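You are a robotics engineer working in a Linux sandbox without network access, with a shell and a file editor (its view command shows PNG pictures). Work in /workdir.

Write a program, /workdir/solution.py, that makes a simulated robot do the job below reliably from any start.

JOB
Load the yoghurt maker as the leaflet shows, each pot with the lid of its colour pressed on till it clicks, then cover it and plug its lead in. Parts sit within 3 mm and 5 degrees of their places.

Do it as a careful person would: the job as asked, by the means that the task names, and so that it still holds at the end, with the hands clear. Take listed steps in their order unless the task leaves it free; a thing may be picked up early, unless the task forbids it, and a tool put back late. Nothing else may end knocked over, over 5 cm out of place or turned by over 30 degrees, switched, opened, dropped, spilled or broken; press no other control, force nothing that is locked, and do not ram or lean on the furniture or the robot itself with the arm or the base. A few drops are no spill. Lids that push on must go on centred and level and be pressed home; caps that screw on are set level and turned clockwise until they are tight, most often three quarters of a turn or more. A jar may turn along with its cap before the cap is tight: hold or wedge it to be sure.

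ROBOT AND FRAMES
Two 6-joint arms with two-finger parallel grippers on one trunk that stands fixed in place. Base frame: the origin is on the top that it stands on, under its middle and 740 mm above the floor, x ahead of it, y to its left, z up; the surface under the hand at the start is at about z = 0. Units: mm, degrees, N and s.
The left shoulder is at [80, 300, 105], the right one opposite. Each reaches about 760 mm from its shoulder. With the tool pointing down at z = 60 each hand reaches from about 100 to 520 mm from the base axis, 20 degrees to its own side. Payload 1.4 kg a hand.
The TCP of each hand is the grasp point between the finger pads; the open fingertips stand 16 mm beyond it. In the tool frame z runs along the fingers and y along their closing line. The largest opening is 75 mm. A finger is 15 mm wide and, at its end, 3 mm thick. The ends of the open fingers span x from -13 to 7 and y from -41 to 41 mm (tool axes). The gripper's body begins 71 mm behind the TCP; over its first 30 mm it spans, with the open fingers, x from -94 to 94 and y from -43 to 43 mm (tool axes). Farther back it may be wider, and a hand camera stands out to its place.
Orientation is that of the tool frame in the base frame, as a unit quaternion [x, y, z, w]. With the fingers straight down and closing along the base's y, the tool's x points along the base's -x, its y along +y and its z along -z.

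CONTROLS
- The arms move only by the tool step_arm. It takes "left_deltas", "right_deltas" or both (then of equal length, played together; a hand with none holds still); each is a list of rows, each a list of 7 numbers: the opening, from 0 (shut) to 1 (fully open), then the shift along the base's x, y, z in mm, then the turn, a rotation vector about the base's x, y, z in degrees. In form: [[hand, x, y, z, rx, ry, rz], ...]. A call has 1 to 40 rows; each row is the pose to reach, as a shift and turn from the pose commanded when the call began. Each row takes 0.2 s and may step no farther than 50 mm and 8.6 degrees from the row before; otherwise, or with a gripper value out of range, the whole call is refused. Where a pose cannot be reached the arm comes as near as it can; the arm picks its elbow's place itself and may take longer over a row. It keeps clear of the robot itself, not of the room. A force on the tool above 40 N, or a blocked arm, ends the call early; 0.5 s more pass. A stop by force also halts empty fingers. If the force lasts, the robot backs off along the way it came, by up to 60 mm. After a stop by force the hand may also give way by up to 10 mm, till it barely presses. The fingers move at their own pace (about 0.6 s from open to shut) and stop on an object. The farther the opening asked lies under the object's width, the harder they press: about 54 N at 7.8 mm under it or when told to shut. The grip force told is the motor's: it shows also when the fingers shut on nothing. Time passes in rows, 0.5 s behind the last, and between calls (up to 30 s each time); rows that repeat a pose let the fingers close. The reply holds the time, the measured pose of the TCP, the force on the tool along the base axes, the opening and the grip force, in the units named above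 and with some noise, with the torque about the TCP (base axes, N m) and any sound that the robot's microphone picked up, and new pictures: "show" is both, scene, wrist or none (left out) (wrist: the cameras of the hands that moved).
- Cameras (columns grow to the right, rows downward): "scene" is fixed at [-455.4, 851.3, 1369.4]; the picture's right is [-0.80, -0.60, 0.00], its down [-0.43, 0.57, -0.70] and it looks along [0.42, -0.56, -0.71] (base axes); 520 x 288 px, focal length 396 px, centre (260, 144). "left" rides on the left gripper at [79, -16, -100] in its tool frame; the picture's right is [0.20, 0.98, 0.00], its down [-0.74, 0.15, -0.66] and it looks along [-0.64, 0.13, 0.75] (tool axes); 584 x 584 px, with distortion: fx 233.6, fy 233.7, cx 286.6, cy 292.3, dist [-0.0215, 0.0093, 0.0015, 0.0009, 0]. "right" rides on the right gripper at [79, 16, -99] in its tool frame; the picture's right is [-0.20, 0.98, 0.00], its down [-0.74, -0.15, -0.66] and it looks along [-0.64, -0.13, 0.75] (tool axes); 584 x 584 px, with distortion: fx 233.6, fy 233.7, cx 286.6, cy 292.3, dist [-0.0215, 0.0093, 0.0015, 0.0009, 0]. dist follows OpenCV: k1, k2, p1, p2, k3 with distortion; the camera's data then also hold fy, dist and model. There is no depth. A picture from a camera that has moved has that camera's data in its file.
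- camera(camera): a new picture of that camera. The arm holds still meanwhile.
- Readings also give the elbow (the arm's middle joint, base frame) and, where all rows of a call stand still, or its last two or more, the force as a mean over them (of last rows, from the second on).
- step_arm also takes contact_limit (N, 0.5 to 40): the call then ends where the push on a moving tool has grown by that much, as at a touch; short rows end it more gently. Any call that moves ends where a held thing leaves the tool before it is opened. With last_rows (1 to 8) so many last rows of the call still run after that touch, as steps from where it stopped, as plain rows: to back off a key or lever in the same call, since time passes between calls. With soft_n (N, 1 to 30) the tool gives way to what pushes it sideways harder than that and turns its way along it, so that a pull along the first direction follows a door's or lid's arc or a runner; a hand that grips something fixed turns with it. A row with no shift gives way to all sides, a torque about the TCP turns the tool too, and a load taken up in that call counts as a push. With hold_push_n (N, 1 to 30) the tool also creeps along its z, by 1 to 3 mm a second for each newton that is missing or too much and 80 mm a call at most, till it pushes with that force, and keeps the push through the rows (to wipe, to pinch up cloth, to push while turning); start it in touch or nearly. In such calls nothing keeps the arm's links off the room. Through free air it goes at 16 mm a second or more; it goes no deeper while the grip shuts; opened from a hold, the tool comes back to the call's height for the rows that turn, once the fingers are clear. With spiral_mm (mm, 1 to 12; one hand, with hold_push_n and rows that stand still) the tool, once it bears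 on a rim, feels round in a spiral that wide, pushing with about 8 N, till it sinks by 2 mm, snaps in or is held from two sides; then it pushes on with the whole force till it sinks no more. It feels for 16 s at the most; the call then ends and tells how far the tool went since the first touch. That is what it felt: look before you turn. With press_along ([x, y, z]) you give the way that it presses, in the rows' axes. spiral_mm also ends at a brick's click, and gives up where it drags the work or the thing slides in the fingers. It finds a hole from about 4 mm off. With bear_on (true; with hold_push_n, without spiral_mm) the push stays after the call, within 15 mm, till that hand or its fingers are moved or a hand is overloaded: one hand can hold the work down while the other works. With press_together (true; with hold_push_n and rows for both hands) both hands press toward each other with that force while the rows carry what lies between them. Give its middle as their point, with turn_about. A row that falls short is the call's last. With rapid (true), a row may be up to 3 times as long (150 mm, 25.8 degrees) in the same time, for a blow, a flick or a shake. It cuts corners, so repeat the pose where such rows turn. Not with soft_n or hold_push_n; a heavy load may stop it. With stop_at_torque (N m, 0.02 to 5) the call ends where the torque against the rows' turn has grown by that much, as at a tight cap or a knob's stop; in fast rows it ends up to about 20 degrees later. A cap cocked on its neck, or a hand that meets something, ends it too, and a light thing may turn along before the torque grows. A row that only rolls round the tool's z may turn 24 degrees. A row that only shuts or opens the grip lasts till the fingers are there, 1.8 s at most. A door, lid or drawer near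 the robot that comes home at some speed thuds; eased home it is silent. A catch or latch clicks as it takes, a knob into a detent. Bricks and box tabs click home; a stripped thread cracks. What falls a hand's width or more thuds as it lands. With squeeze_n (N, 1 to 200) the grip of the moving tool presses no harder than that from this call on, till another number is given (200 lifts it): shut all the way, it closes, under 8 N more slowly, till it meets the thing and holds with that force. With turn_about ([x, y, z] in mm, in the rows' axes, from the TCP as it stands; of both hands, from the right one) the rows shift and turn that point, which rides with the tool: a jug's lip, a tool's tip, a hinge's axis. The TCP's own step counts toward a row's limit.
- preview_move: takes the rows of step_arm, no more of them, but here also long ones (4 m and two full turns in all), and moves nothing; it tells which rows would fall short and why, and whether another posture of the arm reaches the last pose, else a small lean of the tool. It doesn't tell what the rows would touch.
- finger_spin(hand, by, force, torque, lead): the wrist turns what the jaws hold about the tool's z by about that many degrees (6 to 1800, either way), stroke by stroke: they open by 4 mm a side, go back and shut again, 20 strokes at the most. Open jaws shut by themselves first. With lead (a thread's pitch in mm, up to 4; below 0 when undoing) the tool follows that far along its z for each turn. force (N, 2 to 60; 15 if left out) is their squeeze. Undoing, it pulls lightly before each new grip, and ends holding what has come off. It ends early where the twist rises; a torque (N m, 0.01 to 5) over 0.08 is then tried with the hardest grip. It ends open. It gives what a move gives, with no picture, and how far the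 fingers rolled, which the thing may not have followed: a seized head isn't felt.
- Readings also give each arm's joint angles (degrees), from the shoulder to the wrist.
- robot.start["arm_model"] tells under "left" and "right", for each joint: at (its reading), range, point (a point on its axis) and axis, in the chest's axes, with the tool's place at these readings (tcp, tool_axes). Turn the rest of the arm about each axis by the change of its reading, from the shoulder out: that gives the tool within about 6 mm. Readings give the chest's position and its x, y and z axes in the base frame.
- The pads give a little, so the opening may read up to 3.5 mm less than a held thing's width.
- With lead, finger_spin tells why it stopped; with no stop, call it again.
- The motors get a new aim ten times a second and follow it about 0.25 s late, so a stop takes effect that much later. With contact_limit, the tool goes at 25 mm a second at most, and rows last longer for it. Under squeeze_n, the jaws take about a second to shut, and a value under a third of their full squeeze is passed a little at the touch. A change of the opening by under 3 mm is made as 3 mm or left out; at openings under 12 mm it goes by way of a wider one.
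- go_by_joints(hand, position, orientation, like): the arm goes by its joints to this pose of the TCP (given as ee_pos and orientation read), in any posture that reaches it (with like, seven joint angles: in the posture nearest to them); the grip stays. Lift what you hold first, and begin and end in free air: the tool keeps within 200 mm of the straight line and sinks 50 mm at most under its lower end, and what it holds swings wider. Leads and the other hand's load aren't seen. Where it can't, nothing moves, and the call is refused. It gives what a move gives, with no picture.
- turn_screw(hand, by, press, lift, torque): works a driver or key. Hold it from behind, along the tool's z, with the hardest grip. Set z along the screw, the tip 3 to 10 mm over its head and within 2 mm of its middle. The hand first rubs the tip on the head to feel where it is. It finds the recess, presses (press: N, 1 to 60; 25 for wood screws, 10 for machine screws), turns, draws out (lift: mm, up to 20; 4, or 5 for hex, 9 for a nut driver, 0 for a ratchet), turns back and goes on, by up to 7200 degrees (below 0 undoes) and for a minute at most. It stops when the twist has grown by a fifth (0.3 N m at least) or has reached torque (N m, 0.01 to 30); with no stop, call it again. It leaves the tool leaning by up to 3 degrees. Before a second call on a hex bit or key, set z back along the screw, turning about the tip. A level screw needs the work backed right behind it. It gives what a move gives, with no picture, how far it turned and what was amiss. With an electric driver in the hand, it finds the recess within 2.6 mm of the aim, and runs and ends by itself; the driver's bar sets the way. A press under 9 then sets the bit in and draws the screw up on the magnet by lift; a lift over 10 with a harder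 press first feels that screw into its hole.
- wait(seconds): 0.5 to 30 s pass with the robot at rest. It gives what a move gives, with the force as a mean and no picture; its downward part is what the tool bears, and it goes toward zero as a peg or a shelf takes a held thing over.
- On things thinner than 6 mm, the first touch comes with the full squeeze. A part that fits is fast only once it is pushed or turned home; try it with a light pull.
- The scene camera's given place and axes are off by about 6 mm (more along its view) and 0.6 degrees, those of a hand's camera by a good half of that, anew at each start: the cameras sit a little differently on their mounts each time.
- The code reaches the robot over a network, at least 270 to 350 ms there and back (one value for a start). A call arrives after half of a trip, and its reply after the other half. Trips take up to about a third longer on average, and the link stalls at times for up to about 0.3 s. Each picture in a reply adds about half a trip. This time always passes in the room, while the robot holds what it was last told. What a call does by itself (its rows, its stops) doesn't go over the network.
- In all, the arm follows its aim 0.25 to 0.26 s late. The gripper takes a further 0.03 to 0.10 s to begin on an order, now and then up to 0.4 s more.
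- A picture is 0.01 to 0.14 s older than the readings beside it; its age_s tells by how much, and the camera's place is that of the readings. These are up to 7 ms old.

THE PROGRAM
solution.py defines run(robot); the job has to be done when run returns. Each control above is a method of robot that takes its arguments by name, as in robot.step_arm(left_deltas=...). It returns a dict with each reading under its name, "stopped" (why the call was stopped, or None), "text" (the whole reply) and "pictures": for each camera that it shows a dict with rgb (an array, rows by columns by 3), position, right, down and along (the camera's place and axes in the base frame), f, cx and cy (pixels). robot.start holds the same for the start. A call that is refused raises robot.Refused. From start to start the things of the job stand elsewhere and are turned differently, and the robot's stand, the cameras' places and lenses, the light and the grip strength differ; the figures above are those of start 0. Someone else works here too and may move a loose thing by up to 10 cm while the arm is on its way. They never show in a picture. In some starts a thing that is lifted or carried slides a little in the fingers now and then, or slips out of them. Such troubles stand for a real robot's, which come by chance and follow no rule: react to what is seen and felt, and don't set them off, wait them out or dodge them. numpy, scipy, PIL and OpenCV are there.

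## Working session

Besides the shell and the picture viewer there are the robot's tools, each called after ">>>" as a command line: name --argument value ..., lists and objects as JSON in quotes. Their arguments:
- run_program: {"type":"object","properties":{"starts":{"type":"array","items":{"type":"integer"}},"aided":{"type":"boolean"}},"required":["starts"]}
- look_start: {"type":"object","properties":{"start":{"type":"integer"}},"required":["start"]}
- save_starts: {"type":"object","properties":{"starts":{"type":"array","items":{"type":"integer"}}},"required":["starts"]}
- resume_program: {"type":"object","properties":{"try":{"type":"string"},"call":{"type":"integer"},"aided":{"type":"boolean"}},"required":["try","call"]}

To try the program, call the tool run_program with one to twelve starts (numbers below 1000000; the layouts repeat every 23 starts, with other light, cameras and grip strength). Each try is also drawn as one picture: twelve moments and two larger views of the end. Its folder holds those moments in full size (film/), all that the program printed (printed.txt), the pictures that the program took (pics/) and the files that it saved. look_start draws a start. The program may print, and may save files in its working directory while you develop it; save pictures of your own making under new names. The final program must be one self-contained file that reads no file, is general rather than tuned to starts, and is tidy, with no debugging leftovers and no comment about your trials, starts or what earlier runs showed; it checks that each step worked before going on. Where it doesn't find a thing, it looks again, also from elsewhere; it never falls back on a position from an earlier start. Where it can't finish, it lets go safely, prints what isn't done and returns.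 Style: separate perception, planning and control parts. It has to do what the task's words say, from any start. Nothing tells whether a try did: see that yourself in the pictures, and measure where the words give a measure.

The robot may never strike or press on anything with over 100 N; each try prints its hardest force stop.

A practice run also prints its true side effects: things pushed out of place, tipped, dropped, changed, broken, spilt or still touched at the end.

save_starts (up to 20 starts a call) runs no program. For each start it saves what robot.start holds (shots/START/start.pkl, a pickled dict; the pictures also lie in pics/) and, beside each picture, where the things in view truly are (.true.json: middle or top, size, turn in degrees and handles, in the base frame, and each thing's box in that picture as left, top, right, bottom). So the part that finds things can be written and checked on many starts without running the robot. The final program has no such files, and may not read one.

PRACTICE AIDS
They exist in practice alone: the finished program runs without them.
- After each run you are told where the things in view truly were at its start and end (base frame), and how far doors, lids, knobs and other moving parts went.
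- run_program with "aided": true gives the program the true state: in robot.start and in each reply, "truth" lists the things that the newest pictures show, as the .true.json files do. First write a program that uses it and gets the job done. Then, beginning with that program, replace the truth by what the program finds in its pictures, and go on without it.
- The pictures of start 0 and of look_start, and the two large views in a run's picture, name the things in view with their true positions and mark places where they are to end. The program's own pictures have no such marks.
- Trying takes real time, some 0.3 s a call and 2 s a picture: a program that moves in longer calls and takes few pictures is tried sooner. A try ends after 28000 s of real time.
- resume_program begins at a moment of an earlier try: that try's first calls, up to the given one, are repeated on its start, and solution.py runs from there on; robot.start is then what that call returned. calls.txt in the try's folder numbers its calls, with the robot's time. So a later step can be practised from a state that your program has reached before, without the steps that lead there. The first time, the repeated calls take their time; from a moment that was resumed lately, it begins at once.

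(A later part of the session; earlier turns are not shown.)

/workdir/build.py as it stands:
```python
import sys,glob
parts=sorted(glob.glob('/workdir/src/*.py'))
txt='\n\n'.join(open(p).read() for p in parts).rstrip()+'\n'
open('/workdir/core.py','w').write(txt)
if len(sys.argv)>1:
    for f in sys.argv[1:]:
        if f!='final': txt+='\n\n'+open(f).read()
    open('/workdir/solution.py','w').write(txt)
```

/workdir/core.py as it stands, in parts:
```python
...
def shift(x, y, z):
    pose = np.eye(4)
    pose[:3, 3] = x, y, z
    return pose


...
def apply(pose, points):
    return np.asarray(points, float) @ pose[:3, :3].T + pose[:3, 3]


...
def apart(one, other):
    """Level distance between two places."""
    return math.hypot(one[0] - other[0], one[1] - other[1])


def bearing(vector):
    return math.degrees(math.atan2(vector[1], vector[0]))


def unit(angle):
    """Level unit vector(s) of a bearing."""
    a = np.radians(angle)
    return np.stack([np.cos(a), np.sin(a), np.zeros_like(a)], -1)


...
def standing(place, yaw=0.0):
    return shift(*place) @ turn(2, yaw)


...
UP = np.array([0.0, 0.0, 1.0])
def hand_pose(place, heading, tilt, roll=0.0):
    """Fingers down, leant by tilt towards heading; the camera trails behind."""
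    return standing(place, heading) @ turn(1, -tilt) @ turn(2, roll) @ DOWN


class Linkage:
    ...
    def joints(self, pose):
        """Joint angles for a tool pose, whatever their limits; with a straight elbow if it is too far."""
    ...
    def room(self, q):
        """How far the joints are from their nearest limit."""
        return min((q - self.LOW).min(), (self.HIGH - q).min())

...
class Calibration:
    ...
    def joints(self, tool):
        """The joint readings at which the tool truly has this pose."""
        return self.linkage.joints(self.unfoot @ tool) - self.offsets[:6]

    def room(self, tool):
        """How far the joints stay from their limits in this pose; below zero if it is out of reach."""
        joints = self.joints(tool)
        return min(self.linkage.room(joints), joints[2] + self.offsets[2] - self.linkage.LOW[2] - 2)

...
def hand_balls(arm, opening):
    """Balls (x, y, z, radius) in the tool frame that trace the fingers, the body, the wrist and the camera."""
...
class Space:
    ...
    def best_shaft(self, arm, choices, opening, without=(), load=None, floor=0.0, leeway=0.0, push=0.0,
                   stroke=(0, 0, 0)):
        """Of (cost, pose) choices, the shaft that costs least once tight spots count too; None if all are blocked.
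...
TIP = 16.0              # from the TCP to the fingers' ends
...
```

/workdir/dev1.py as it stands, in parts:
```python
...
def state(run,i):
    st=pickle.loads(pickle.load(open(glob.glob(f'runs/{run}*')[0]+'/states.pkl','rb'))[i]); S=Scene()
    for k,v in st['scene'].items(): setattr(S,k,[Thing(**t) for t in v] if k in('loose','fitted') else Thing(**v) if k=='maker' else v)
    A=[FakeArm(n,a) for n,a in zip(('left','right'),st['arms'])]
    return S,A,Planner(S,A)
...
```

>>> run_program --starts '[178,179,180,181,182,183,184,185,186,187]' --aided true

```text
start 178: the program ran to its end; ended at 1136 s after 629 calls; force stops 0; side effects: none; picture: runs/085_start178/film.png
truly, at the start (base frame, mm): yoghurt maker middle [352.0, -292.0, 26.0], turned -90.0 degrees; plain yoghurt pot middle [175.0, -343.0, 32.0], turned 142.0 degrees; damson yoghurt pot middle [399.0, -625.0, 32.0], turned -134.0 degrees; quince yoghurt pot middle [49.0, -482.0, 32.0], turned 24.0 degrees; damson yoghurt pot middle [523.0, -258.0, 32.0], turned 0.0 degrees; quince yoghurt pot middle [215.0, -534.0, 32.0], turned 1.0 degrees; damson yoghurt pot middle [282.0, -623.0, 32.0], turned -82.0 degrees; quince yoghurt pot middle [425.0, -480.0, 32.0], turned 83.0 degrees; clear cover middle [537.0, 31.0, 42.0], turned -94.0 degrees; white pot lid middle [356.0, 66.0, 8.0], turned 174.0 degrees; purple pot lid middle [182.0, 149.0, 8.0], turned -63.0 degrees; yellow pot lid middle [314.0, -27.0, 8.0], turned -98.0 degrees; purple pot lid middle [155.0, 54.0, 8.0], turned 59.0 degrees; yellow pot lid middle [388.0, -749.0, 8.0], turned -168.0 degrees; yellow pot lid middle [262.0, 240.0, 8.0], turned -87.0 degrees; lead plug middle [277.0, -120.0, 8.0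], turned 90.0 degrees
truly, at the end (base frame, mm): yoghurt maker middle [353.0, -293.0, 26.0], turned -90.0 degrees; damson yoghurt pot middle [417.0, -265.0, 56.0], turned -84.0 degrees; quince yoghurt pot middle [417.0, -336.0, 56.0], turned 129.0 degrees; quince yoghurt pot middle [292.0, -336.0, 56.0], turned 63.0 degrees; damson yoghurt pot middle [354.0, -372.0, 56.0], turned -70.0 degrees; clear cover middle [356.0, -300.0, 86.0], turned -130.0 degrees; purple pot lid middle [354.0, -372.0, 84.0], turned -61.0 degrees; yellow pot lid middle [292.0, -336.0, 84.0], turned -108.0 degrees; yellow pot lid middle [417.0, -336.0, 84.0], turned -164.0 degrees
The maker is loaded, covered and plugged in.
calls 629 time 1135.8 cpu 105

start 179: the program ran to its end; ended at 1197 s after 652 calls; force stops 0; side effects: none; picture: runs/085_start179/film.png
truly, at the start (base frame, mm): yoghurt maker middle [352.0, -242.0, 26.0], turned -90.0 degrees; plain yoghurt pot middle [180.0, -417.0, 32.0], turned 25.0 degrees; damson yoghurt pot middle [176.0, -227.0, 32.0], turned -155.0 degrees; quince yoghurt pot middle [484.0, -478.0, 32.0], turned -117.0 degrees; damson yoghurt pot middle [333.0, -537.0, 32.0], turned 132.0 degrees; quince yoghurt pot middle [447.0, -573.0, 32.0], turned 124.0 degrees; damson yoghurt pot middle [547.0, -580.0, 32.0], turned 116.0 degrees; quince yoghurt pot middle [279.0, -443.0, 32.0], turned 132.0 degrees; clear cover middle [517.0, 82.0, 42.0], turned -89.0 degrees; white pot lid middle [290.0, 49.0, 8.0], turned -128.0 degrees; purple pot lid middle [97.0, 125.0, 8.0], turned -94.0 degrees; yellow pot lid middle [196.0, 126.0, 8.0], turned -168.0 degrees; purple pot lid middle [130.0, -2.0, 8.0], turned -59.0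 degrees; yellow pot lid middle [294.0, -674.0, 8.0], turned -15.0 degrees; purple pot lid middle [530.0, -227.0, 8.0], turned -5.0 degrees; yellow pot lid middle [327.0, 172.0, 8.0], turned 41.0 degrees
truly, at the end (base frame, mm): yoghurt maker middle [353.0, -243.0, 26.0], turned -90.0 degrees; plain yoghurt pot middle [355.0, -251.0, 56.0], turned 110.0 degrees; damson yoghurt pot middle [354.0, -322.0, 56.0], turned -156.0 degrees; quince yoghurt pot middle [292.0, -286.0, 56.0], turned -90.0 degrees; damson yoghurt pot middle [292.0, -214.0, 56.0], turned 179.0 degrees; quince yoghurt pot middle [355.0, -179.0, 56.0], turned -149.0 degrees; damson yoghurt pot middle [417.0, -214.0, 56.0], turned 175.0 degrees; quince yoghurt pot middle [417.0, -286.0, 56.0], turned 167.0 degrees; clear cover middle [356.0, -249.0, 86.0], turned -121.0 degrees; white pot lid middle [355.0, -251.0, 84.0], turned -175.0 degrees; purple pot lid middle [354.0, -322.0, 84.0], turned 161.0 degrees; yellow pot lid middle [355.0, -179.0, 84.0], turned 127.0 degrees; purple pot lid middle [292.0, -214.0, 84.0], turned -145.0 degrees; yellow pot lid middle [292.0, -286.0, 84.0], turned 47.0 degrees; purple pot lid middle [417.0, -214.0, 84.0], turned 30.0 degrees; yellow pot lid middle [417.0, -286.0, 84.0], turned -18.0 degrees
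The maker is loaded, covered and plugged in.
calls 652 time 1196.5 cpu 110

start 180: the program ran to its end; ended at 1198 s after 623 calls; force stops 0; side effects: none; picture: runs/085_start180/film.png
truly, at the start (base frame, mm): yoghurt maker middle [352.0, -292.0, 26.0], turned -90.0 degrees; plain yoghurt pot middle [115.0, -639.0, 32.0], turned 82.0 degrees; damson yoghurt pot middle [341.0, -743.0, 32.0], turned -9.0 degrees; quince yoghurt pot middle [540.0, -297.0, 32.0], turned 13.0 degrees; damson yoghurt pot middle [377.0, -535.0, 32.0], turned 34.0 degrees; quince yoghurt pot middle [212.0, -465.0, 32.0], turned -74.0 degrees; damson yoghurt pot middle [347.0, -651.0, 32.0], turned -56.0 degrees; quince yoghurt pot middle [460.0, -673.0, 32.0], turned 53.0 degrees; clear cover middle [513.0, 34.0, 42.0], turned -86.0 degrees; white pot lid middle [328.0, 58.0, 8.0], turned -88.0 degrees; purple pot lid middle [152.0, -221.0, 8.0], turned 34.0 degrees; yellow pot lid middle [344.0, -54.0, 8.0], turned 70.0 degrees; purple pot lid middle [163.0, 27.0, 8.0], turned 91.0 degrees; yellow pot lid middle [487.0, -567.0, 8.0], turned 35.0 degrees; purple pot lid middle [234.0, 187.0, 8.0], turned 73.0 degrees; yellow pot lid middle [335.0, 226.0, 8.0], turned -52.0 degrees
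truly, at the end (base frame, mm): yoghurt maker middle [353.0, -293.0, 26.0], turned -90.0 degrees; plain yoghurt pot middle [354.0, -300.0, 56.0], turned 163.0 degrees; damson yoghurt pot middle [417.0, -265.0, 56.0], turned 54.0 degrees; quince yoghurt pot middle [292.0, -336.0, 56.0], turned 19.0 degrees; quince yoghurt pot middle [354.0, -229.0, 56.0], turned -28.0 degrees; damson yoghurt pot middle [355.0, -372.0, 56.0], turned -64.0 degrees; quince yoghurt pot middle [418.0, -336.0, 56.0], turned 90.0 degrees; clear cover middle [356.0, -300.0, 86.0], turned -123.0 degrees; white pot lid middle [354.0, -300.0, 84.0], turned -142.0 degrees; purple pot lid middle [417.0, -265.0, 84.0], turned 36.0 degrees; yellow pot lid middle [354.0, -229.0, 84.0], turned 28.0 degrees; purple pot lid middle [292.0, -264.0, 84.0], turned 27.0 degrees; yellow pot lid middle [292.0, -336.0, 84.0], turned 73.0 degrees; purple pot lid middle [355.0, -372.0, 84.0], turned 4.0 degrees; yellow pot lid middle [418.0, -336.0, 84.0], turned -120.0 degrees
The maker is loaded, covered and plugged in.
calls 623 time 1198.3 cpu 106

start 181: the program ran to its end; ended at 1267 s after 680 calls; force stops 0; side effects: none; picture: runs/085_start181/film.png
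truly, at the start (base frame, mm): yoghurt maker middle [352.0, -242.0, 26.0], turned -90.0 degrees; plain yoghurt pot middle [527.0, -242.0, 32.0], turned 90.0 degrees; damson yoghurt pot middle [305.0, -453.0, 32.0], turned -131.0 degrees; quince yoghurt pot middle [504.0, -412.0, 32.0], turned 99.0 degrees; damson yoghurt pot middle [526.0, -564.0, 32.0], turned 165.0 degrees; quince yoghurt pot middle [129.0, -422.0, 32.0], turned 177.0 degrees; damson yoghurt pot middle [332.0, -601.0, 32.0], turned 86.0 degrees; quince yoghurt pot middle [420.0, -467.0, 32.0], turned 126.0 degrees; clear cover middle [501.0, 59.0, 42.0], turned -89.0 degrees; white pot lid middle [164.0, -116.0, 8.0], turned 55.0 degrees; purple pot lid middle [268.0, 239.0, 8.0], turned 48.0 degrees; yellow pot lid middle [211.0, 14.0, 8.0], turned -95.0 degrees; purple pot lid middle [317.0, 153.0, 8.0], turned 177.0 degrees; yellow pot lid middle [179.0, -557.0, 8.0], turned 131.0 degrees; purple pot lid middle [327.0, 52.0, 8.0], turned -62.0 degrees; yellow pot lid middle [443.0, 273.0, 8.0], turned 57.0 degrees
truly, at the end (base frame, mm): yoghurt maker middle [353.0, -243.0, 26.0], turned -90.0 degrees; plain yoghurt pot middle [354.0, -249.0, 56.0], turned 92.0 degrees; damson yoghurt pot middle [292.0, -214.0, 56.0], turned -95.0 degrees; quince yoghurt pot middle [292.0, -286.0, 56.0], turned 116.0 degrees; damson yoghurt pot middle [419.0, -214.0, 56.0], turned -153.0 degrees; quince yoghurt pot middle [417.0, -285.0, 56.0], turned -169.0 degrees; damson yoghurt pot middle [355.0, -322.0, 56.0], turned 128.0 degrees; quince yoghurt pot middle [355.0, -179.0, 56.0], turned 157.0 degrees; clear cover middle [356.0, -249.0, 86.0], turned -118.0 degrees; white pot lid middle [354.0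, -249.0, 84.0], turned 6.0 degrees; purple pot lid middle [419.0, -214.0, 84.0], turned -22.0 degrees; yellow pot lid middle [292.0, -286.0, 84.0], turned -155.0 degrees; purple pot lid middle [355.0, -322.0, 84.0], turned 114.0 degrees; yellow pot lid middle [355.0, -179.0, 84.0], turned -159.0 degrees; purple pot lid middle [292.0, -214.0, 84.0], turned -110.0 degrees; yellow pot lid middle [417.0, -285.0, 84.0], turned -68.0 degrees
The maker is loaded, covered and plugged in.
calls 680 time 1266.9 cpu 123

start 182: the program ran to its end; ended at 4087 s after 2161 calls; force stops 0; side effects: none; picture: runs/085_start182/film.png
truly, at the start (base frame, mm): yoghurt maker middle [467.0, 180.0, 26.0], turned -135.0 degrees; plain yoghurt pot middle [53.0, 83.0, 32.0], turned -61.0 degrees; damson yoghurt pot middle [271.0, -87.0, 32.0], turned -143.0 degrees; quince yoghurt pot middle [285.0, 92.0, 32.0], turned -144.0 degrees; damson yoghurt pot middle [433.0, -77.0, 32.0], turned 6.0 degrees; quince yoghurt pot middle [236.0, 235.0, 32.0], turned -4.0 degrees; damson yoghurt pot middle [358.0, -12.0, 32.0], turned -144.0 degrees; clear cover middle [813.0, 287.0, 42.0], turned -133.0 degrees; white pot lid middle [593.0, 423.0, 8.0], turned -141.0 degrees; purple pot lid middle [698.0, 405.0, 8.0], turned -66.0 degrees; yellow pot lid middle [504.0, 452.0, 8.0], turned 144.0 degrees; purple pot lid middle [370.0, 408.0, 8.0], turned 143.0 degrees; yellow pot lid middle [142.0, -139.0, 8.0], turned -126.0 degrees; purple pot lid middle [426.0, 554.0, 8.0], turned -51.0 degrees; yellow pot lid middle [756.0, 509.0, 8.0], turned -95.0 degrees; lead plug middle [535.0, 356.0, 8.0], turned 45.0 degrees
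truly, at the end (base frame, mm): yoghurt maker middle [469.0, 168.0, 26.0], turned -106.0 degrees; plain yoghurt pot middle [470.0, 160.0, 56.0], turned 31.0 degrees; damson yoghurt pot middle [418.0, 211.0, 56.0], turned -95.0 degrees; quince yoghurt pot middle [400.0, 142.0, 56.0], turned -111.0 degrees; damson yoghurt pot middle [540.0, 179.0, 56.0], turned 33.0 degrees; quince yoghurt pot middle [521.0, 109.0, 56.0], turned -46.0 degrees; damson yoghurt pot middle [450.0, 92.0, 56.0], turned -111.0 degrees; quince yoghurt pot middle [488.0, 229.0, 56.0], turned -16.0 degrees; clear cover middle [813.0, 287.0, 42.0], turned -133.0 degrees; white pot lid middle [470.0, 160.0, 84.0], turned 155.0 degrees; purple pot lid middle [540.0, 179.0, 84.0], turned -151.0 degrees; yellow pot lid middle [400.0, 142.0, 84.0], turned 115.0 degrees; purple pot lid middle [418.0, 211.0, 84.0], turned 110.0 degrees; yellow pot lid middle [488.0, 229.0, 84.0], turned -56.0 degrees; purple pot lid middle [450.0, 92.0, 84.0], turned -99.0 degrees; yellow pot lid middle [762.0, 511.0, 8.0], turned -95.0 degrees
884 lid_pot ('yellow', 5) the lid could not be fetched
Setback: the lid could not be fetched.
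1204 lid_pot ('yellow', 5) the lid could not be fetched
Setback: the lid could not be fetched.
1539 lid_pot ('yellow', 5) the lid could not be fetched
Setback: the lid could not be fetched.
1856 lid_pot ('yellow', 5) the lid could not be fetched
Setback: the lid could not be fetched.
2158 lid_pot ('yellow', 5) the lid could not be fetched
Setback: the lid could not be fetched.
Could not press a yellow lid on the pot in well 5: the lid could not be fetched.
Not done: press a yellow lid on the pot in well 5; put the cover on; plug the lead in.
calls 2161 time 4086.3 cpu 157

start 183: the program ran to its end; ended at 1487 s after 819 calls; force stops 0; side effects: none; picture: runs/085_start183/film.png
truly, at the start (base frame, mm): yoghurt maker middle [396.0, 110.0, 26.0], turned -135.0 degrees; plain yoghurt pot middle [99.0, 116.0, 32.0], turned -107.0 degrees; damson yoghurt pot middle [125.0, 3.0, 32.0], turned 4.0 degrees; quince yoghurt pot middle [550.0, -5.0, 32.0], turned 27.0 degrees; damson yoghurt pot middle [314.0, -100.0, 32.0], turned 68.0 degrees; quince yoghurt pot middle [210.0, -165.0, 32.0], turned -110.0 degrees; quince yoghurt pot middle [447.0, -88.0, 32.0], turned 33.0 degrees; clear cover middle [773.0, 248.0, 42.0], turned -135.0 degrees; white pot lid middle [751.0, 480.0, 8.0], turned -71.0 degrees; purple pot lid middle [645.0, 513.0, 8.0], turned -16.0 degrees; yellow pot lid middle [432.0, 377.0, 8.0], turned -48.0 degrees; purple pot lid middle [212.0, 208.0, 8.0], turned 0.0 degrees; yellow pot lid middle [195.0, 51.0, 8.0], turned -46.0 degrees; purple pot lid middle [574.0, 319.0, 8.0], turned -130.0 degrees; yellow pot lid middle [524.0, 493.0, 8.0], turned -155.0 degrees; lead plug middle [464.0, 285.0, 8.0], turned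 45.0 degrees
truly, at the end (base frame, mm): yoghurt maker middle [396.0, 98.0, 26.0], turned -126.0 degrees; damson yoghurt pot middle [363.0, 156.0, 56.0], turned 41.0 degrees; quince yoghurt pot middle [435.0, 148.0, 56.0], turned -75.0 degrees; damson yoghurt pot middle [466.0, 82.0, 56.0], turned 161.0 degrees; clear cover middle [395.0, 90.0, 86.0], turned -165.0 degrees; white pot lid middle [393.0, 90.0, 84.0], turned -119.0 degrees; purple pot lid middle [466.0, 82.0, 84.0], turned -64.0 degrees; yellow pot lid middle [322.0, 97.0, 84.0], turned -97.0 degrees; purple pot lid middle [363.0, 156.0, 84.0], turned -40.0 degrees; yellow pot lid middle [435.0, 148.0, 84.0], turned -21.0 degrees; purple pot lid middle [352.0, 32.0, 84.0], turned -174.0 degrees; yellow pot lid middle [424.0, 24.0, 84.0], turned 146.0 degrees; lead plug middle [480.0, 210.0, 23.0], turned 145.0 degrees; succulent middle [194.0, -506.0, 53.0], turned 3.0 degrees
The maker is loaded, covered and plugged in.
calls 819 time 1487.0 cpu 105

start 184: the program ran to its end; ended at 1545 s after 779 calls; force stops 1, the hardest at 40 N; side effects: none; picture: runs/085_start184/film.png
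truly, at the start (base frame, mm): yoghurt maker middle [265.0, -302.0, 26.0], turned -8.0 degrees; plain yoghurt pot middle [523.0, -390.0, 32.0], turned -179.0 degrees; damson yoghurt pot middle [516.0, -531.0, 32.0], turned 77.0 degrees; quince yoghurt pot middle [536.0, -301.0, 32.0], turned -174.0 degrees; damson yoghurt pot middle [256.0, -509.0, 32.0], turned -35.0 degrees; quince yoghurt pot middle [398.0, -483.0, 32.0], turned -178.0 degrees; damson yoghurt pot middle [325.0, -618.0, 32.0], turned -151.0 degrees; quince yoghurt pot middle [450.0, -658.0, 32.0], turned 9.0 degrees; clear cover middle [532.0, 22.0, 42.0], turned -87.0 degrees; white pot lid middle [115.0, -119.0, 8.0], turned 88.0 degrees; yellow pot lid middle [340.0, -21.0, 8.0], turned 10.0 degrees; purple pot lid middle [272.0, 75.0, 8.0], turned 78.0 degrees; yellow pot lid middle [157.0, -634.0, 8.0], turned 173.0 degrees; purple pot lid middle [459.0, -210.0, 8.0], turned -87.0 degrees; yellow pot lid middle [350.0, 219.0, 8.0], turned -57.0 degrees; lead plug middle [277.0, -120.0, 8.0], turned 90.0 degrees
truly, at the end (base frame, mm): yoghurt maker middle [293.0, -295.0, 26.0], turned -98.0 degrees; plain yoghurt pot middle [294.0, -303.0, 56.0], turned -175.0 degrees; quince yoghurt pot middle [228.0, -330.0, 56.0], turned -123.0 degrees; damson yoghurt pot middle [238.0, -259.0, 56.0], turned 11.0 degrees; quince yoghurt pot middle [305.0, -233.0, 56.0], turned -164.0 degrees; damson yoghurt pot middle [285.0, -374.0, 56.0], turned -165.0 degrees; quince yoghurt pot middle [352.0, -347.0, 56.0], turned 42.0 degrees; clear cover middle [295.0, -303.0, 86.0], turned -120.0 degrees; white pot lid middle [294.0, -303.0, 84.0], turned 29.0 degrees; purple pot lid middle [360.0, -276.0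, 84.0], turned 27.0 degrees; yellow pot lid middle [228.0, -330.0, 84.0], turned -46.0 degrees; purple pot lid middle [238.0, -259.0, 84.0], turned 10.0 degrees; yellow pot lid middle [305.0, -233.0, 84.0], turned -113.0 degrees; purple pot lid middle [285.0, -374.0, 84.0], turned -164.0 degrees; yellow pot lid middle [352.0, -347.0, 84.0], turned -128.0 degrees; lead plug middle [314.0, -157.0, 23.0], turned 172.0 degrees
290 load_pot ('yellow', 3) the yellow pot has slipped out of the fingers
Setback: the yellow pot has slipped out of the fingers.
676 put_cover_on () the right arm was stopped
Setback: the right arm was stopped.
The maker is loaded, covered and plugged in.
calls 779 time 1544.4 cpu 155

start 185: the program ran to its end; ended at 1276 s after 639 calls; force stops 0; side effects: none; picture: runs/085_start185/film.png
truly, at the start (base frame, mm): yoghurt maker middle [352.0, -292.0, 26.0], turned -90.0 degrees; plain yoghurt pot middle [429.0, -564.0, 32.0], turned 51.0 degrees; damson yoghurt pot middle [263.0, -489.0, 32.0], turned 25.0 degrees; quince yoghurt pot middle [430.0, -472.0, 32.0], turned -16.0 degrees; damson yoghurt pot middle [538.0, -400.0, 32.0], turned -42.0 degrees; quince yoghurt pot middle [140.0, -585.0, 32.0], turned 128.0 degrees; damson yoghurt pot middle [405.0, -678.0, 32.0], turned -62.0 degrees; quince yoghurt pot middle [534.0, -484.0, 32.0], turned 98.0 degrees; clear cover middle [544.0, 38.0, 42.0], turned -92.0 degrees; white pot lid middle [363.0, 59.0, 8.0], turned -93.0 degrees; purple pot lid middle [136.0, 169.0, 8.0], turned -114.0 degrees; yellow pot lid middle [143.0, -206.0, 8.0], turned 25.0 degrees; purple pot lid middle [150.0, -69.0, 8.0], turned -96.0 degrees; yellow pot lid middle [234.0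, -595.0, 8.0], turned 26.0 degrees; purple pot lid middle [293.0, -50.0, 8.0], turned -109.0 degrees; yellow pot lid middle [314.0, 162.0, 8.0], turned 149.0 degrees
truly, at the end (base frame, mm): yoghurt maker middle [353.0, -293.0, 26.0], turned -90.0 degrees; plain yoghurt pot middle [355.0, -300.0, 56.0], turned 86.0 degrees; damson yoghurt pot middle [417.0, -264.0, 56.0], turned 64.0 degrees; quince yoghurt pot middle [293.0, -335.0, 56.0], turned 14.0 degrees; damson yoghurt pot middle [292.0, -264.0, 56.0], turned -21.0 degrees; quince yoghurt pot middle [354.0, -228.0, 56.0], turned -158.0 degrees; damson yoghurt pot middle [356.0, -371.0, 56.0], turned -73.0 degrees; quince yoghurt pot middle [417.0, -335.0, 56.0], turned 114.0 degrees; clear cover middle [356.0, -300.0, 86.0], turned -127.0 degrees; white pot lid middle [355.0, -300.0, 84.0], turned -143.0 degrees; purple pot lid middle [417.0, -264.0, 84.0], turned 141.0 degrees; yellow pot lid middle [417.0, -335.0, 84.0], turned 7.0 degrees; purple pot lid middle [292.0, -264.0, 84.0], turned -157.0 degrees; yellow pot lid middle [354.0, -228.0, 84.0], turned 84.0 degrees; purple pot lid middle [356.0, -371.0, 84.0], turned 161.0 degrees; yellow pot lid middle [293.0, -335.0, 84.0], turned 94.0 degrees
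The maker is loaded, covered and plugged in.
calls 639 time 1275.9 cpu 153

start 186: the program ran to its end; ended at 1177 s after 635 calls; force stops 0; side effects: none; picture: runs/085_start186/film.png
truly, at the start (base frame, mm): yoghurt maker middle [352.0, -292.0, 26.0], turned -90.0 degrees; plain yoghurt pot middle [289.0, -722.0, 32.0], turned 35.0 degrees; damson yoghurt pot middle [379.0, -562.0, 32.0], turned -171.0 degrees; quince yoghurt pot middle [393.0, -472.0, 32.0], turned -119.0 degrees; damson yoghurt pot middle [160.0, -436.0, 32.0], turned 119.0 degrees; quince yoghurt pot middle [497.0, -508.0, 32.0], turned 169.0 degrees; damson yoghurt pot middle [229.0, -526.0, 32.0], turned -74.0 degrees; quince yoghurt pot middle [534.0, -366.0, 32.0], turned 148.0 degrees; clear cover middle [544.0, 50.0, 42.0], turned -88.0 degrees; white pot lid middle [350.0, 33.0, 8.0], turned 13.0 degrees; purple pot lid middle [178.0, 181.0, 8.0], turned 167.0 degrees; yellow pot lid middle [45.0, -100.0, 8.0], turned -76.0 degrees; purple pot lid middle [197.0, 60.0, 8.0], turned -171.0 degrees; yellow pot lid middle [530.0, -627.0, 8.0], turned 41.0 degrees; purple pot lid middle [384.0, -57.0, 8.0], turned -96.0 degrees; yellow pot lid middle [342.0, 253.0, 8.0], turned -140.0 degrees
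truly, at the end (base frame, mm): yoghurt maker middle [353.0, -293.0, 26.0], turned -90.0 degrees; plain yoghurt pot middle [355.0, -300.0, 56.0], turned 97.0 degrees; damson yoghurt pot middle [355.0, -371.0, 56.0], turned -175.0 degrees; quince yoghurt pot middle [356.0, -228.0, 56.0], turned -98.0 degrees; damson yoghurt pot middle [417.0, -265.0, 56.0], turned -149.0 degrees; quince yoghurt pot middle [419.0, -336.0, 56.0], turned -171.0 degrees; damson yoghurt pot middle [292.0, -265.0, 56.0], turned -13.0 degrees; quince yoghurt pot middle [294.0, -335.0, 56.0], turned 162.0 degrees; clear cover middle [357.0, -300.0, 86.0], turned -125.0 degrees; white pot lid middle [355.0, -300.0, 84.0], turned -37.0 degrees; purple pot lid middle [417.0, -265.0, 84.0], turned 95.0 degrees; yellow pot lid middle [419.0, -336.0, 84.0], turned -164.0 degrees; purple pot lid middle [292.0, -265.0, 84.0], turned 127.0 degrees; yellow pot lid middle [356.0, -228.0, 84.0], turned 75.0 degrees; purple pot lid middle [355.0, -371.0, 84.0], turned -178.0 degrees; yellow pot lid middle [294.0, -335.0, 84.0], turned -169.0 degrees
The maker is loaded, covered and plugged in.
calls 635 time 1176.6 cpu 124

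start 187: the program ran to its end; ended at 1269 s after 671 calls; force stops 0; side effects: none; picture: runs/085_start187/film.png
truly, at the start (base frame, mm): yoghurt maker middle [352.0, -292.0, 26.0], turned -90.0 degrees; plain yoghurt pot middle [268.0, -570.0, 32.0], turned -29.0 degrees; damson yoghurt pot middle [162.0, -516.0, 32.0], turned -13.0 degrees; quince yoghurt pot middle [168.0, -254.0, 32.0], turned 81.0 degrees; damson yoghurt pot middle [366.0, -696.0, 32.0], turned -35.0 degrees; quince yoghurt pot middle [369.0, -478.0, 32.0], turned 169.0 degrees; damson yoghurt pot middle [514.0, -545.0, 32.0], turned 32.0 degrees; quince yoghurt pot middle [534.0, -308.0, 32.0], turned -168.0 degrees; clear cover middle [514.0, 60.0, 42.0], turned -89.0 degrees; white pot lid middle [309.0, 71.0, 8.0], turned -92.0 degrees; yellow pot lid middle [115.0, -67.0, 8.0], turned -110.0 degrees; purple pot lid middle [189.0, 29.0, 8.0], turned -19.0 degrees; yellow pot lid middle [624.0, -633.0, 8.0], turned -169.0 degrees; purple pot lid middle [333.0, -2.0, 8.0], turned -92.0 degrees; yellow pot lid middle [385.0, 216.0, 8.0], turned -100.0 degrees; lead plug middle [277.0, -120.0, 8.0], turned 90.0 degrees
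truly, at the end (base frame, mm): yoghurt maker middle [353.0, -293.0, 26.0], turned -90.0 degrees; plain yoghurt pot middle [355.0, -300.0, 56.0], turned 23.0 degrees; damson yoghurt pot middle [292.0, -264.0, 56.0], turned 60.0 degrees; quince yoghurt pot middle [419.0, -336.0, 56.0], turned 84.0 degrees; damson yoghurt pot middle [355.0, -372.0, 56.0], turned -41.0 degrees; quince yoghurt pot middle [355.0, -229.0, 56.0], turned -163.0 degrees; damson yoghurt pot middle [418.0, -264.0, 56.0], turned 66.0 degrees; quince yoghurt pot middle [294.0, -335.0, 56.0], turned -160.0 degrees; clear cover middle [356.0, -300.0, 86.0], turned -128.0 degrees; white pot lid middle [355.0, -300.0, 84.0], turned -148.0 degrees; purple pot lid middle [418.0, -264.0, 84.0], turned -172.0 degrees; yellow pot lid middle [355.0, -229.0, 84.0], turned 172.0 degrees; purple pot lid middle [292.0, -264.0, 84.0], turned -78.0 degrees; yellow pot lid middle [419.0, -336.0, 84.0], turned -145.0 degrees; purple pot lid middle [355.0, -372.0, 84.0], turned 177.0 degrees; yellow pot lid middle [294.0, -335.0, 84.0], turned -136.0 degrees
The maker is loaded, covered and plugged in.
calls 671 time 1268.8 cpu 107
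```

```bash
cd /workdir; grep -n "STEP 15" runs/085_start182/trace.txt; n=$(grep -m1 "STEP 15" runs/085_start182/trace.txt | cut -d' ' -f1); W=170 ./trc 085_start182 $n $((n+75)) | grep -v drift | head -70; echo; W=170 ./trc 085_start184 660 680 | grep -v drift
```

```text
283:564 988s STEP 15 lid_pot ('yellow', 5) cpu88
564 988s  admit True 1.00/46 [ 0.4  1.6 -1.4] ([400., 142.,  76.]), 0)
564 988s STEP 15 lid_pot ('yellow', 5) cpu88
564 988s plan 1 drag left yellow lid [770.3 518.2   0. ] t63/90 [747.4 511.2   0. ] 23.74
567 1001s  confirm yellow lid True [759.5 511.2   7.6] 0.98/46 ([756., 509.,   0.]), 0)
567 1001s plan 1 drag left yellow lid [759.5 511.2   7.6] t63/90 [725.  500.8   7.6] 20.73
571 1007s  confirm yellow lid True [758.5 510.    8.9] 1.00/47 ([756., 509.,   0.]), 0)
587 1027s  sink -0.44 off [2.  0.1] F [2.8 0.8 5.2]
588 1029s   bear 7.0 [ 3.4 -0.1 -3.3  0.1 -1.2  0.1] [-6.4 -0.9  9.4] True
589 1030s   bear 7.0 [ 4.3  0.4 -3.8  0.3 -1.6  0.1] [-5.  -1.1  9.7] True
590 1032s   bear 7.0 [ 6.8  2.1 -3.9  0.8 -2.7  0.4] [5.5 2.1 7.9] True
591 1033s   bear 7.0 [ 7.5  2.7 -4.3  0.8 -2.5  0.4] [6.5 1.7 7.3] True
592 1035s   bear 7.0 [ 7.2  3.1 -4.1  0.8 -2.6  0.6] [4.5 0.3 7.4] True
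593 1037s   bear 7.0 [ 7.9  3.1 -4.5  0.8 -2.6  0.6] [5.1 1.6 6.9] True
594 1040s   bear 0 [ 7.6  1.6  1.5  0.8 -2.9  0.6] [0.6 0.6 0.7] True
595 1041s lookout [733.4 503.1   8.9]
598 1053s  confirm yellow lid True [759.6 511.3   5.7] 1.00/47 ([756., 509.,   0.]), 0)
598 1053s plan 1 drag left yellow lid [759.6 511.3   5.7] t63/90 [725.1 500.9   5.7] 20.73
601 1065s  confirm yellow lid True [759.3 511.3   7.1] 0.98/45 ([756., 509.,   0.]), 0)
601 1065s plan 1 drag left yellow lid [759.3 511.3   7.1] t63/90 [724.8 500.9   7.1] 20.71
604 1070s  confirm yellow lid True [758.3 509.7   9.3] 1.00/47 ([756., 509.,   0.]), 0)
618 1087s  sink -0.86 off [0.3 0. ] F [-1.1 -0.1  5.5]
619 1089s   bear 7.0 [ 3.   2.3 -3.4  0.3 -1.3  0.2] [-5.2 -2.2  8.6] True
620 1091s   bear 7.0 [ 3.5  2.3 -4.   0.3 -1.5  0.2] [-2.6 -0.6  9.5] True
621 1092s   bear 7.0 [ 6.6  3.9 -4.1  0.9 -2.8  0.3] [5.5 2.  7. ] True
622 1094s   bear 7.0 [ 6.   4.5 -4.   0.8 -2.7  0.4] [4.9 1.3 6.5] True
623 1096s   bear 7.0 [ 6.7  4.4 -4.2  0.9 -2.6  0.5] [4.7 1.  6.2] True
624 1097s   bear 7.0 [ 6.7  4.6 -4.2  0.8 -2.4  0.7] [5.4 1.3 6.6] True
625 1100s   bear 0 [ 6.7  3.1  1.6  0.4 -2.5  0.4] [2.4 1.3 0.5] True
626 1102s lookout [733.2 503.1   9.3]
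629 1113s  confirm yellow lid True [760.1 510.5   5.5] 1.00/47 ([756., 509.,   0.]), 0)
629 1113s plan 1 drag left yellow lid [760.1 510.5   5.5] t63/90 [725.6 500.1   5.5] 20.77
632 1126s  confirm yellow lid True [759.8 511.2   7.5] 0.96/45 ([756., 509.,   0.]), 0)
632 1126s plan 1 drag left yellow lid [759.8 511.2   7.5] t63/90 [725.3 500.8   7.5] 20.77
635 1130s  confirm yellow lid True [758.4 510.    8.6] 1.00/47 ([756., 509.,   0.]), 0)

662 1322s  load [-0.3  0.  76.6] pitch 33.93 lean 0.26 [ 295.5 -305.6  102. ] 0.96/25 0.96/25 w 31.0 ([ 298., -303.,  101.]), 0)
662 1322s  maker True [ 295.7 -305.1   -0.9] 82.01 0.76/223 n2 ([ 295.8, -305. ,    0. ]), 82.0)
673 1336s  sink 1.48 off [-1.5 -0.2] F [-6.5 -0.3 11.8]
674 1340s   bear 4 [-5.1  0.1 -1.9 -0.3  1.1 -0.2] [ 0.9 -2.7  8.8] False
675 1342s   bear 4 [-3.  -3.8 -1.7 -0.9  0.2 -0.9] [-3.7  3.9 17.4] False
676 1343s ! stopped in row 2 (right hand): the force on the tool passed its limit at 40 N (the readings are from after the stop); the commanded pose is now the measured o
676 1343s TROUBLE put_cover_on the right arm was stopped
```

```bash
cd /workdir && sed -n '/^class Linkage/,/^# ====/p' src/20_geometry.py | head -120; grep -n "def hand_pose" -A8 src/20_geometry.py; sed -n '/^class Calibration/,/^def /p' src/50_calibrate.py src/20_geometry.py | head -70
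```

```text
class Linkage:
    """The six moving joints of one arm."""
    LOW = np.array([-148.0, -88, 12, -88, 2, -118])
    HIGH = np.array([173.0, 118, 175, 88, 178, 118])
    STRETCHED = 29.0    # with a straighter elbow the arm follows poorly
    STIFFNESS = np.array([170, 200, 200, 16, 14, 8.7])      # N m per radian
    SHOULDER, UPPER, FORE, RISE, WRIST = (20, 0, 105), 264.0, 245.0, 60.0, 74.0
    TOOL = np.array([44.0, 0.0, 166.3])

    def __init__(self, name):
        self.side = 1 if name == "right" else -1
        self.base = np.array([60.0, -300.0 * self.side, 0.0])

    def frames(self, q):
        """Poses at the shoulder, elbow, forearm's end, wrist and tool."""
        s = self.side
        shoulder = standing(self.base, s * q[0]) @ shift(*self.SHOULDER) @ turn(1, q[1])
        elbow = shoulder @ shift(0, 0, self.UPPER) @ turn(1, q[2] - 90)
        fore = elbow @ shift(self.FORE, 0, self.RISE) @ turn(1, q[3] - 90)
        wrist = fore @ shift(0, 0, -self.WRIST) @ turn(0, s * (90 - q[4])) @ turn(2, -s * q[5]) @ DOWN
        return shoulder, elbow, fore, wrist, wrist @ shift(*self.TOOL)

    def forward(self, q):
        return self.frames(q)[-1]

    def joints(self, pose):
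        """Joint angles for a tool pose, whatever their limits; with a straight elbow if it is too far."""
        wrist = pose[:3, 3] - pose[:3, :3] @ self.TOOL - self.base
        swing = bearing(wrist)
        m = turn(2, -swing) @ pose @ DOWN
        pitch = math.atan2(m[0, 2], m[2, 2])
        x = math.hypot(wrist[0], wrist[1]) - self.SHOULDER[0] + self.WRIST * math.sin(pitch)
        z = wrist[2] - self.SHOULDER[2] + self.WRIST * math.cos(pitch)
        fore = math.hypot(self.FORE, self.RISE)
        cosine = np.clip((x * x + z * z - self.UPPER ** 2 - fore ** 2) / (2 * self.UPPER * fore), -1, 1)
        bend = math.acos(cosine)
        q2 = math.atan2(x, z) - math.atan2(fore * math.sin(bend), self.UPPER + fore * cosine)
        q3 = bend + math.atan2(self.RISE, self.FORE)
        q5 = math.pi / 2 + self.side * math.asin(np.clip(m[1, 2], -1, 1))
        q6 = -self.side * math.atan2(m[1, 0], m[1, 1])
        return np.degrees([self.side * math.radians(swing), q2, q3, pitch - q2 - q3 + math.pi, q5, q6])

    def room(self, q):
        """How far the joints are from their nearest limit."""
        return min((q - self.LOW).min(), (self.HIGH - q).min())

    def give(self, q, force):
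        """How far the motors have to lead the soft joints for the tool to exert a force."""
        tool = self.forward(q)[:3, 3]
        levers = np.array([self.forward(q + step)[:3, 3] - tool for step in np.degrees(np.eye(6) / 1000)])
        return np.degrees(levers @ force / self.STIFFNESS)
119:def hand_pose(place, heading, tilt, roll=0.0):
120-    """Fingers down, leant by tilt towards heading; the camera trails behind."""
121-    return standing(place, heading) @ turn(1, -tilt) @ turn(2, roll) @ DOWN
122-
123-
124-class Linkage:
125-    """The six moving joints of one arm."""
126-    LOW = np.array([-148.0, -88, 12, -88, 2, -118])
127-    HIGH = np.array([173.0, 118, 175, 88, 178, 118])
class Calibration:
    """An arm's camera mount, the offsets of its six joints and the shift and tilt of its foot."""
    EXPECTED = np.array([0.7, 0.8, 0.8, 2.5, 2.0, 2.5, 7.0, 4.0, 3.0, 0.4, 0.8])

    def __init__(self, linkage):
        self.linkage, self.mount = linkage, None
        self.adopt(np.zeros(len(self.EXPECTED)))

    def adopt(self, offsets):
        self.offsets = offsets.copy()
        base = shift(*self.linkage.base)
        self.foot = base @ twist(np.r_[offsets[6:], 0]) @ inverse(base)
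        self.unfoot = inverse(self.foot)

    def tool(self, joints):
        """The true tool pose at these joint readings."""
        return self.foot @ self.linkage.forward(joints + self.offsets[:6])

    def joints(self, tool):
        """The joint readings at which the tool truly has this pose."""
        return self.linkage.joints(self.unfoot @ tool) - self.offsets[:6]

    def room(self, tool):
        """How far the joints stay from their limits in this pose; below zero if it is out of reach."""
        joints = self.joints(tool)
        return min(self.linkage.room(joints), joints[2] + self.offsets[2] - self.linkage.LOW[2] - 2)

    def strain(self, tool):
        """By how much the elbow is straighter than it should be in this pose."""
        return max(0.0, self.linkage.STRETCHED - self.joints(tool)[2])


def calibrate(shots, groups):
```

```bash
cd /workdir && cat > tmp/j8.py <<'E'
from dev1 import *
S,A,P=state('085_start182',15); arm=A[0]
t=[t for t in S.loose if t.kind=='lid'][0]; t.pose=standing(np.array([759.5,511.2,7.6]))
print(arm.calibration.offsets, apart(t.place,arm.linkage.base))
outward=bearing(t.place-arm.linkage.base)
for out in (16,24,28,30,32,34,36):
  for tilt,roll in product((58,63,66,70),(90,-90)):
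    pose=hand_pose(t.place + 16 * UP + out * unit(outward), outward,tilt,roll) @ shift(0, 0, -TIP)
    low=(apply(pose,hand_balls(arm,0)[:,:3])[:,2]-hand_balls(arm,0)[:,3]).min()-7.6
    if out in(16,30,36): print(out,tilt,roll,arm.calibration.joints(pose).round(),round(arm.calibration.room(pose),1),round(low,1),bool(P.best_shaft(arm,[(0,pose)],0,without=[t])))
E
./py tmp/j8.py; grep -h "plan . drag left .* lid" runs/0[678]*/trace.txt | awk '{print $9,$10,$11,$12,$13,$14,$15,$16,$17,$18,$19,$20}' | sort | uniq | awk 'NR%2' | head -40
```

```text
[ 0.79 -0.16 -0.43 -0.75  2.33 -1.24 -7.27 -0.19  0.12 -0.02 -0.25] 730.6885040836485
16 58 90 [-22.  84.  14.  25.  84.  89.] -0.2 13.9 False
16 58 -90 [-13.  84.  14.  25.  91. -86.] -0.2 13.9 False
16 63 90 [-22.  77.  34.   8.  84.  89.] 19.7 11.3 True
16 63 -90 [-13.  77.  34.   8.  92. -87.] 19.3 11.3 True
16 66 90 [-22.  75.  41.  -0.  84.  89.] 26.7 6.8 True
16 66 -90 [-13.  75.  41.  -0.  92. -87.] 26.4 6.8 True
16 70 90 [-22.  74.  47.  -9.  84.  90.] 28.3 0.9 True
16 70 -90 [-13.  74.  47.  -9.  92. -87.] 30.7 0.9 True
30 58 90 [-21.  85.  14.  25.  84.  89.] -0.2 13.9 False
30 58 -90 [-13.  85.  14.  25.  91. -87.] -0.2 13.9 False
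30 63 90 [-22.  87.  14.  18.  84.  89.] -0.2 11.3 False
30 63 -90 [-13.  87.  14.  18.  92. -87.] -0.2 11.3 False
30 66 90 [-22.  86.  18.  12.  84.  90.] 3.4 6.8 False
30 66 -90 [-13.  88.  14.  14.  92. -87.] -0.2 6.8 False
30 70 90 [-22.  80.  34.  -2.  84.  90.] 19.2 0.9 True
30 70 -90 [-13.  80.  33.  -2.  92. -87.] 18.8 0.9 True
36 58 90 [-21.  85.  14.  25.  84.  89.] -0.2 13.9 False
36 58 -90 [-13.  85.  14.  25.  91. -87.] -0.2 13.9 False
36 63 90 [-22.  87.  14.  18.  84.  89.] -0.2 11.3 False
36 63 -90 [-13.  87.  14.  18.  92. -87.] -0.2 11.3 False
36 66 90 [-22.  88.  14.  14.  84.  90.] -0.2 6.8 False
36 66 -90 [-13.  88.  14.  14.  92. -87.] -0.2 6.8 False
36 70 90 [-22.  86.  23.   3.  84.  90.] 8.3 0.9 True
36 70 -90 [-13.  86.  22.   4.  92. -87.] 7.4 0.9 True
[660.9 453.5 4.7] t45/90 [583.4 433.7 4.7] 13.5    
[666.6 617. 4.4] t58/90 [595.7 580. 4.4] 14.9    
[670.5 626.9 -3.3] t58/90 [600. 589.1 -3.3] 15.14    
[671.2 461.4 -4.7] t45/90 [605.5 415.8 -4.7] 13.73    
[671.5 457.9 6.7] t45/90 [605.6 412.6 6.7] 13.6    
[677.7 627.8 0. ] t58/90 [607. 590.3 0. ] 15.3  
[678.3 578.3 6.8] t52/90 [605.3 545.4 6.8] 14.5    
[683.8 584.8 0. ] t52/90 [611. 551.5 0. ] 14.7  
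[684.6 593.3 3.7] t52/90 [612.2 559.3 3.7] 14.7    
[685.8 463.9 -7.2] t45/90 [620. 418.4 -7.2] 14.41    
[690.4 593.5 0. ] t58/90 [617.9 559.7 0. ] 14.9  
[728.8 527.5 0. ] t63/90 [653.1 501.7 0. ] 15.51  
[728.9 530.4 0. ] t63/90 [653.3 504.4 0. ] 15.61  
[732.8 473.2 6.9] t58/-90 [655.3 453.3 6.9] 15.1    
[734.1 532.9 11.4] t63/90 [658.5 506.8 11.4] 15.91    
[736. 503.4 7.3] t63/90 [659.4 480.3 7.3] 15.6    
[739.5 505.5 5.7] t63/90 [662.9 482.3 5.7] 15.7    
[741.4 471.9 6.1] t63/-90 [663.8 452.4 6.1] 15.4    
[744.5 475.2 8.1] t63/-90 [667. 455.3 8.1] 15.5    
[747.5 464.3 -9.1] t63/-90 [669.7 445.7 -9.1] 17.64    
[751.8 477.8 7.8] t63/90 [738.6 468.8 7.8] 16.0    
[754.6 476.1 6.9] t63/90 [734.8 462.6 6.9] 16.28    
[755.8 473.5 0. ] t63/90 [740.3 469.6 0. ] 16.3  
[758. 511.1 5.2] t63/90 [723.5 500.7 5.2] 20.6    
[759.3 511.2 7.7] t63/90 [724.9 500.8 7.7] 20.71    
[759.3 512. 7.7] t63/90 [724.9 501.6 7.7] 20.77    
[759.6 511.1 7.3] t63/90 [725.2 500.7 7.3] 20.74    
[759.8 510.3 5.7] t63/90 [725.3 499.9 5.7] 20.72    
[759.8 511.2 7.5] t63/90 [725.3 500.8 7.5] 20.77    
[759.9 510.9 5.5] t63/90 [725.5 500.5 5.5] 20.76    
[759.9 511.4 7.1] t63/90 [725.4 501. 7.1] 20.78    
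[760.1 510.5 5.5] t63/90 [725.6 500.1 5.5] 20.77    
[760.1 511.5 7.5] t63/90 [725.6 501.1 7.5] 20.81    
[760.3 510.7 5.7] t63/90 [725.8 500.4 5.7] 20.8    
[760.4 510.8 6.2] t63/90 [725.9 500.4 6.2] 20.81    
[760.5 511.4 5.9] t63/90 [726. 501. 5.9] 20.85    
[760.6 511.3 7.5] t63/90 [726.2 500.9 7.5] 20.88    
[760.8 511.3 7.5] t63/90 [726.3 500.9 7.5] 20.9    
[760.9 511.4 5.6] t63/90 [726.4 501. 5.6] 20.9    
[761. 511.6 7.5] t63/90 [726.5 501.2 7.5] 20.94    
```

```bash
cd /workdir && for r in $(ls -d runs/0[5-8]*_start{21,67,113,136,159} 2>/dev/null); do [ -f $r/trace.txt ] || continue; echo $r; grep -A16 -m2 "plan . drag left yellow lid" $r/trace.txt | grep -v "drift\|lookout" | cut -c1-130 | grep "plan\|sink\|confirm" | head -8; done; echo; grep -h "plan . drag left .* lid" runs/0[678]*/trace.txt -c | tr '\n' ' '
```

```text
runs/052_start67
549 1013s plan 1 drag left yellow lid [769.9 521.6   0. ] t63/90 [747.  514.4   0. ] 23.76
553 1028s  confirm yellow lid True [757.9 512.5   7.3] 0.93/43 (array([756., 509.,   0.]), 0)
553 1028s plan 1 drag left yellow lid [757.9 512.5   7.3] t63/90 [723.5 502.    7.3] 20.6
556 1033s  confirm yellow lid True [757.6 511.7   8.9] 1.00/47 (array([756., 509.,   0.]), 0)
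572 1053s  sink -0.71 off [ 0.7 -0.2] F [1.6 1.9 6.3]
583 1080s  confirm yellow lid True [739.8 506.5   6.2] 1.00/47 (array([737., 504.,   0.]), 0)
583 1080s plan 1 drag left yellow lid [739.8 506.5   6.2] t63/90 [663.2 483.2   6.2] 15.7
586 1092s  confirm yellow lid True [739.1 506.7   6.8] 0.91/42 (array([737., 504.,   0.]), 0)
runs/053_start67
runs/054_start67
runs/055_start67
runs/069_start113
563 984s plan 1 drag left yellow lid [766. 518.   0.] t63/90 [743.1 511.    0. ] 23.61
566 997s  confirm yellow lid True [758.  511.1   5.2] 0.98/45 (array([756., 509.,   0.]), 0)
566 997s plan 1 drag left yellow lid [758.  511.1   5.2] t63/90 [723.5 500.7   5.2] 20.6
569 1002s  confirm yellow lid True [757.5 510.5   6.6] 1.00/46 (array([756., 509.,   0.]), 0)
583 1020s  sink -1.02 off [ 0.1 -0.2] F [-1.5  1.   5.1]
594 1046s  confirm yellow lid True [735.9 503.4   4.4] 1.00/47 (array([734., 502.,   0.]), 0)
594 1046s plan 1 drag left yellow lid [735.9 503.4   4.4] t63/90 [659.3 480.4   4.4] 15.6
597 1059s  confirm yellow lid True [736.3 504.5   4.8] 0.98/45 (array([734., 502.,   0.]), 0)
runs/072_start21
runs/075_start136
584 1056s plan 1 drag left yellow lid [770. 520.   0.] t63/90 [747.1 512.9   0. ] 23.79
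588 1071s  confirm yellow lid True [759.3 512.    7.7] 0.93/43 (array([756., 509.,   0.]), 0)
588 1071s plan 1 drag left yellow lid [759.3 512.    7.7] t63/90 [724.9 501.6   7.7] 20.77
592 1077s  confirm yellow lid True [757.8 511.3   9.5] 1.00/47 (array([756., 509.,   0.]), 0)
603 1091s  sink 0.04 off [0.3 0.2] F [-1.3  0.7  5.3]
614 1118s  confirm yellow lid True [734.1 502.8   7.6] 1.00/47 (array([733., 501.,   0.]), 0)
614 1118s plan 1 drag left yellow lid [734.1 502.8   7.6] t63/90 [657.5 479.7   7.6] 15.5
617 1130s  confirm yellow lid True [736.  503.4   7.3] 0.93/43 (array([733., 501.,   0.]), 0)
runs/079_start159
558 999s plan 1 drag left yellow lid [769.  521.6   0. ] t63/90 [746.1 514.5   0. ] 23.71
562 1013s  confirm yellow lid True [758.6 512.    7.9] 0.98/45 (array([756., 509.,   0.]), 0)
562 1013s plan 1 drag left yellow lid [758.6 512.    7.9] t63/90 [724.2 501.6   7.9] 20.7
565 1018s  confirm yellow lid True [757.8 511.3   8.8] 1.00/46 (array([756., 509.,   0.]), 0)
579 1036s  sink -0.17 off [0.7 0.7] F [-1.   0.2  6. ]
590 1063s  confirm yellow lid True [739.5 505.5   5.7] 1.00/47 (array([738., 502.,   0.]), 0)
590 1063s plan 1 drag left yellow lid [739.5 505.5   5.7] t63/90 [662.9 482.3   5.7] 15.7
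593 1075s  confirm yellow lid True [740.8 505.8   7.2] 0.96/44 (array([738., 502.,   0.]), 0)

0 0 0 0 0 0 0 0 0 2 0 0 0 4 3 0 0 0 0 0 0 4 6 0 0 0 0 0 0 0 0 0 0 0 0 0 0 0 0 0 0 0 0 0 0 0 0 0 0 0 0 2 0 0 0 4 2 0 0 0 0 0 0 4 5 0 0 0 0 0 0 0 0 0 0 0 0 0 0 0 0 4 8 0 0 0 0 0 0 0 0 0 0 0 0 0 0 0 100 6 0 0 0 0 
```

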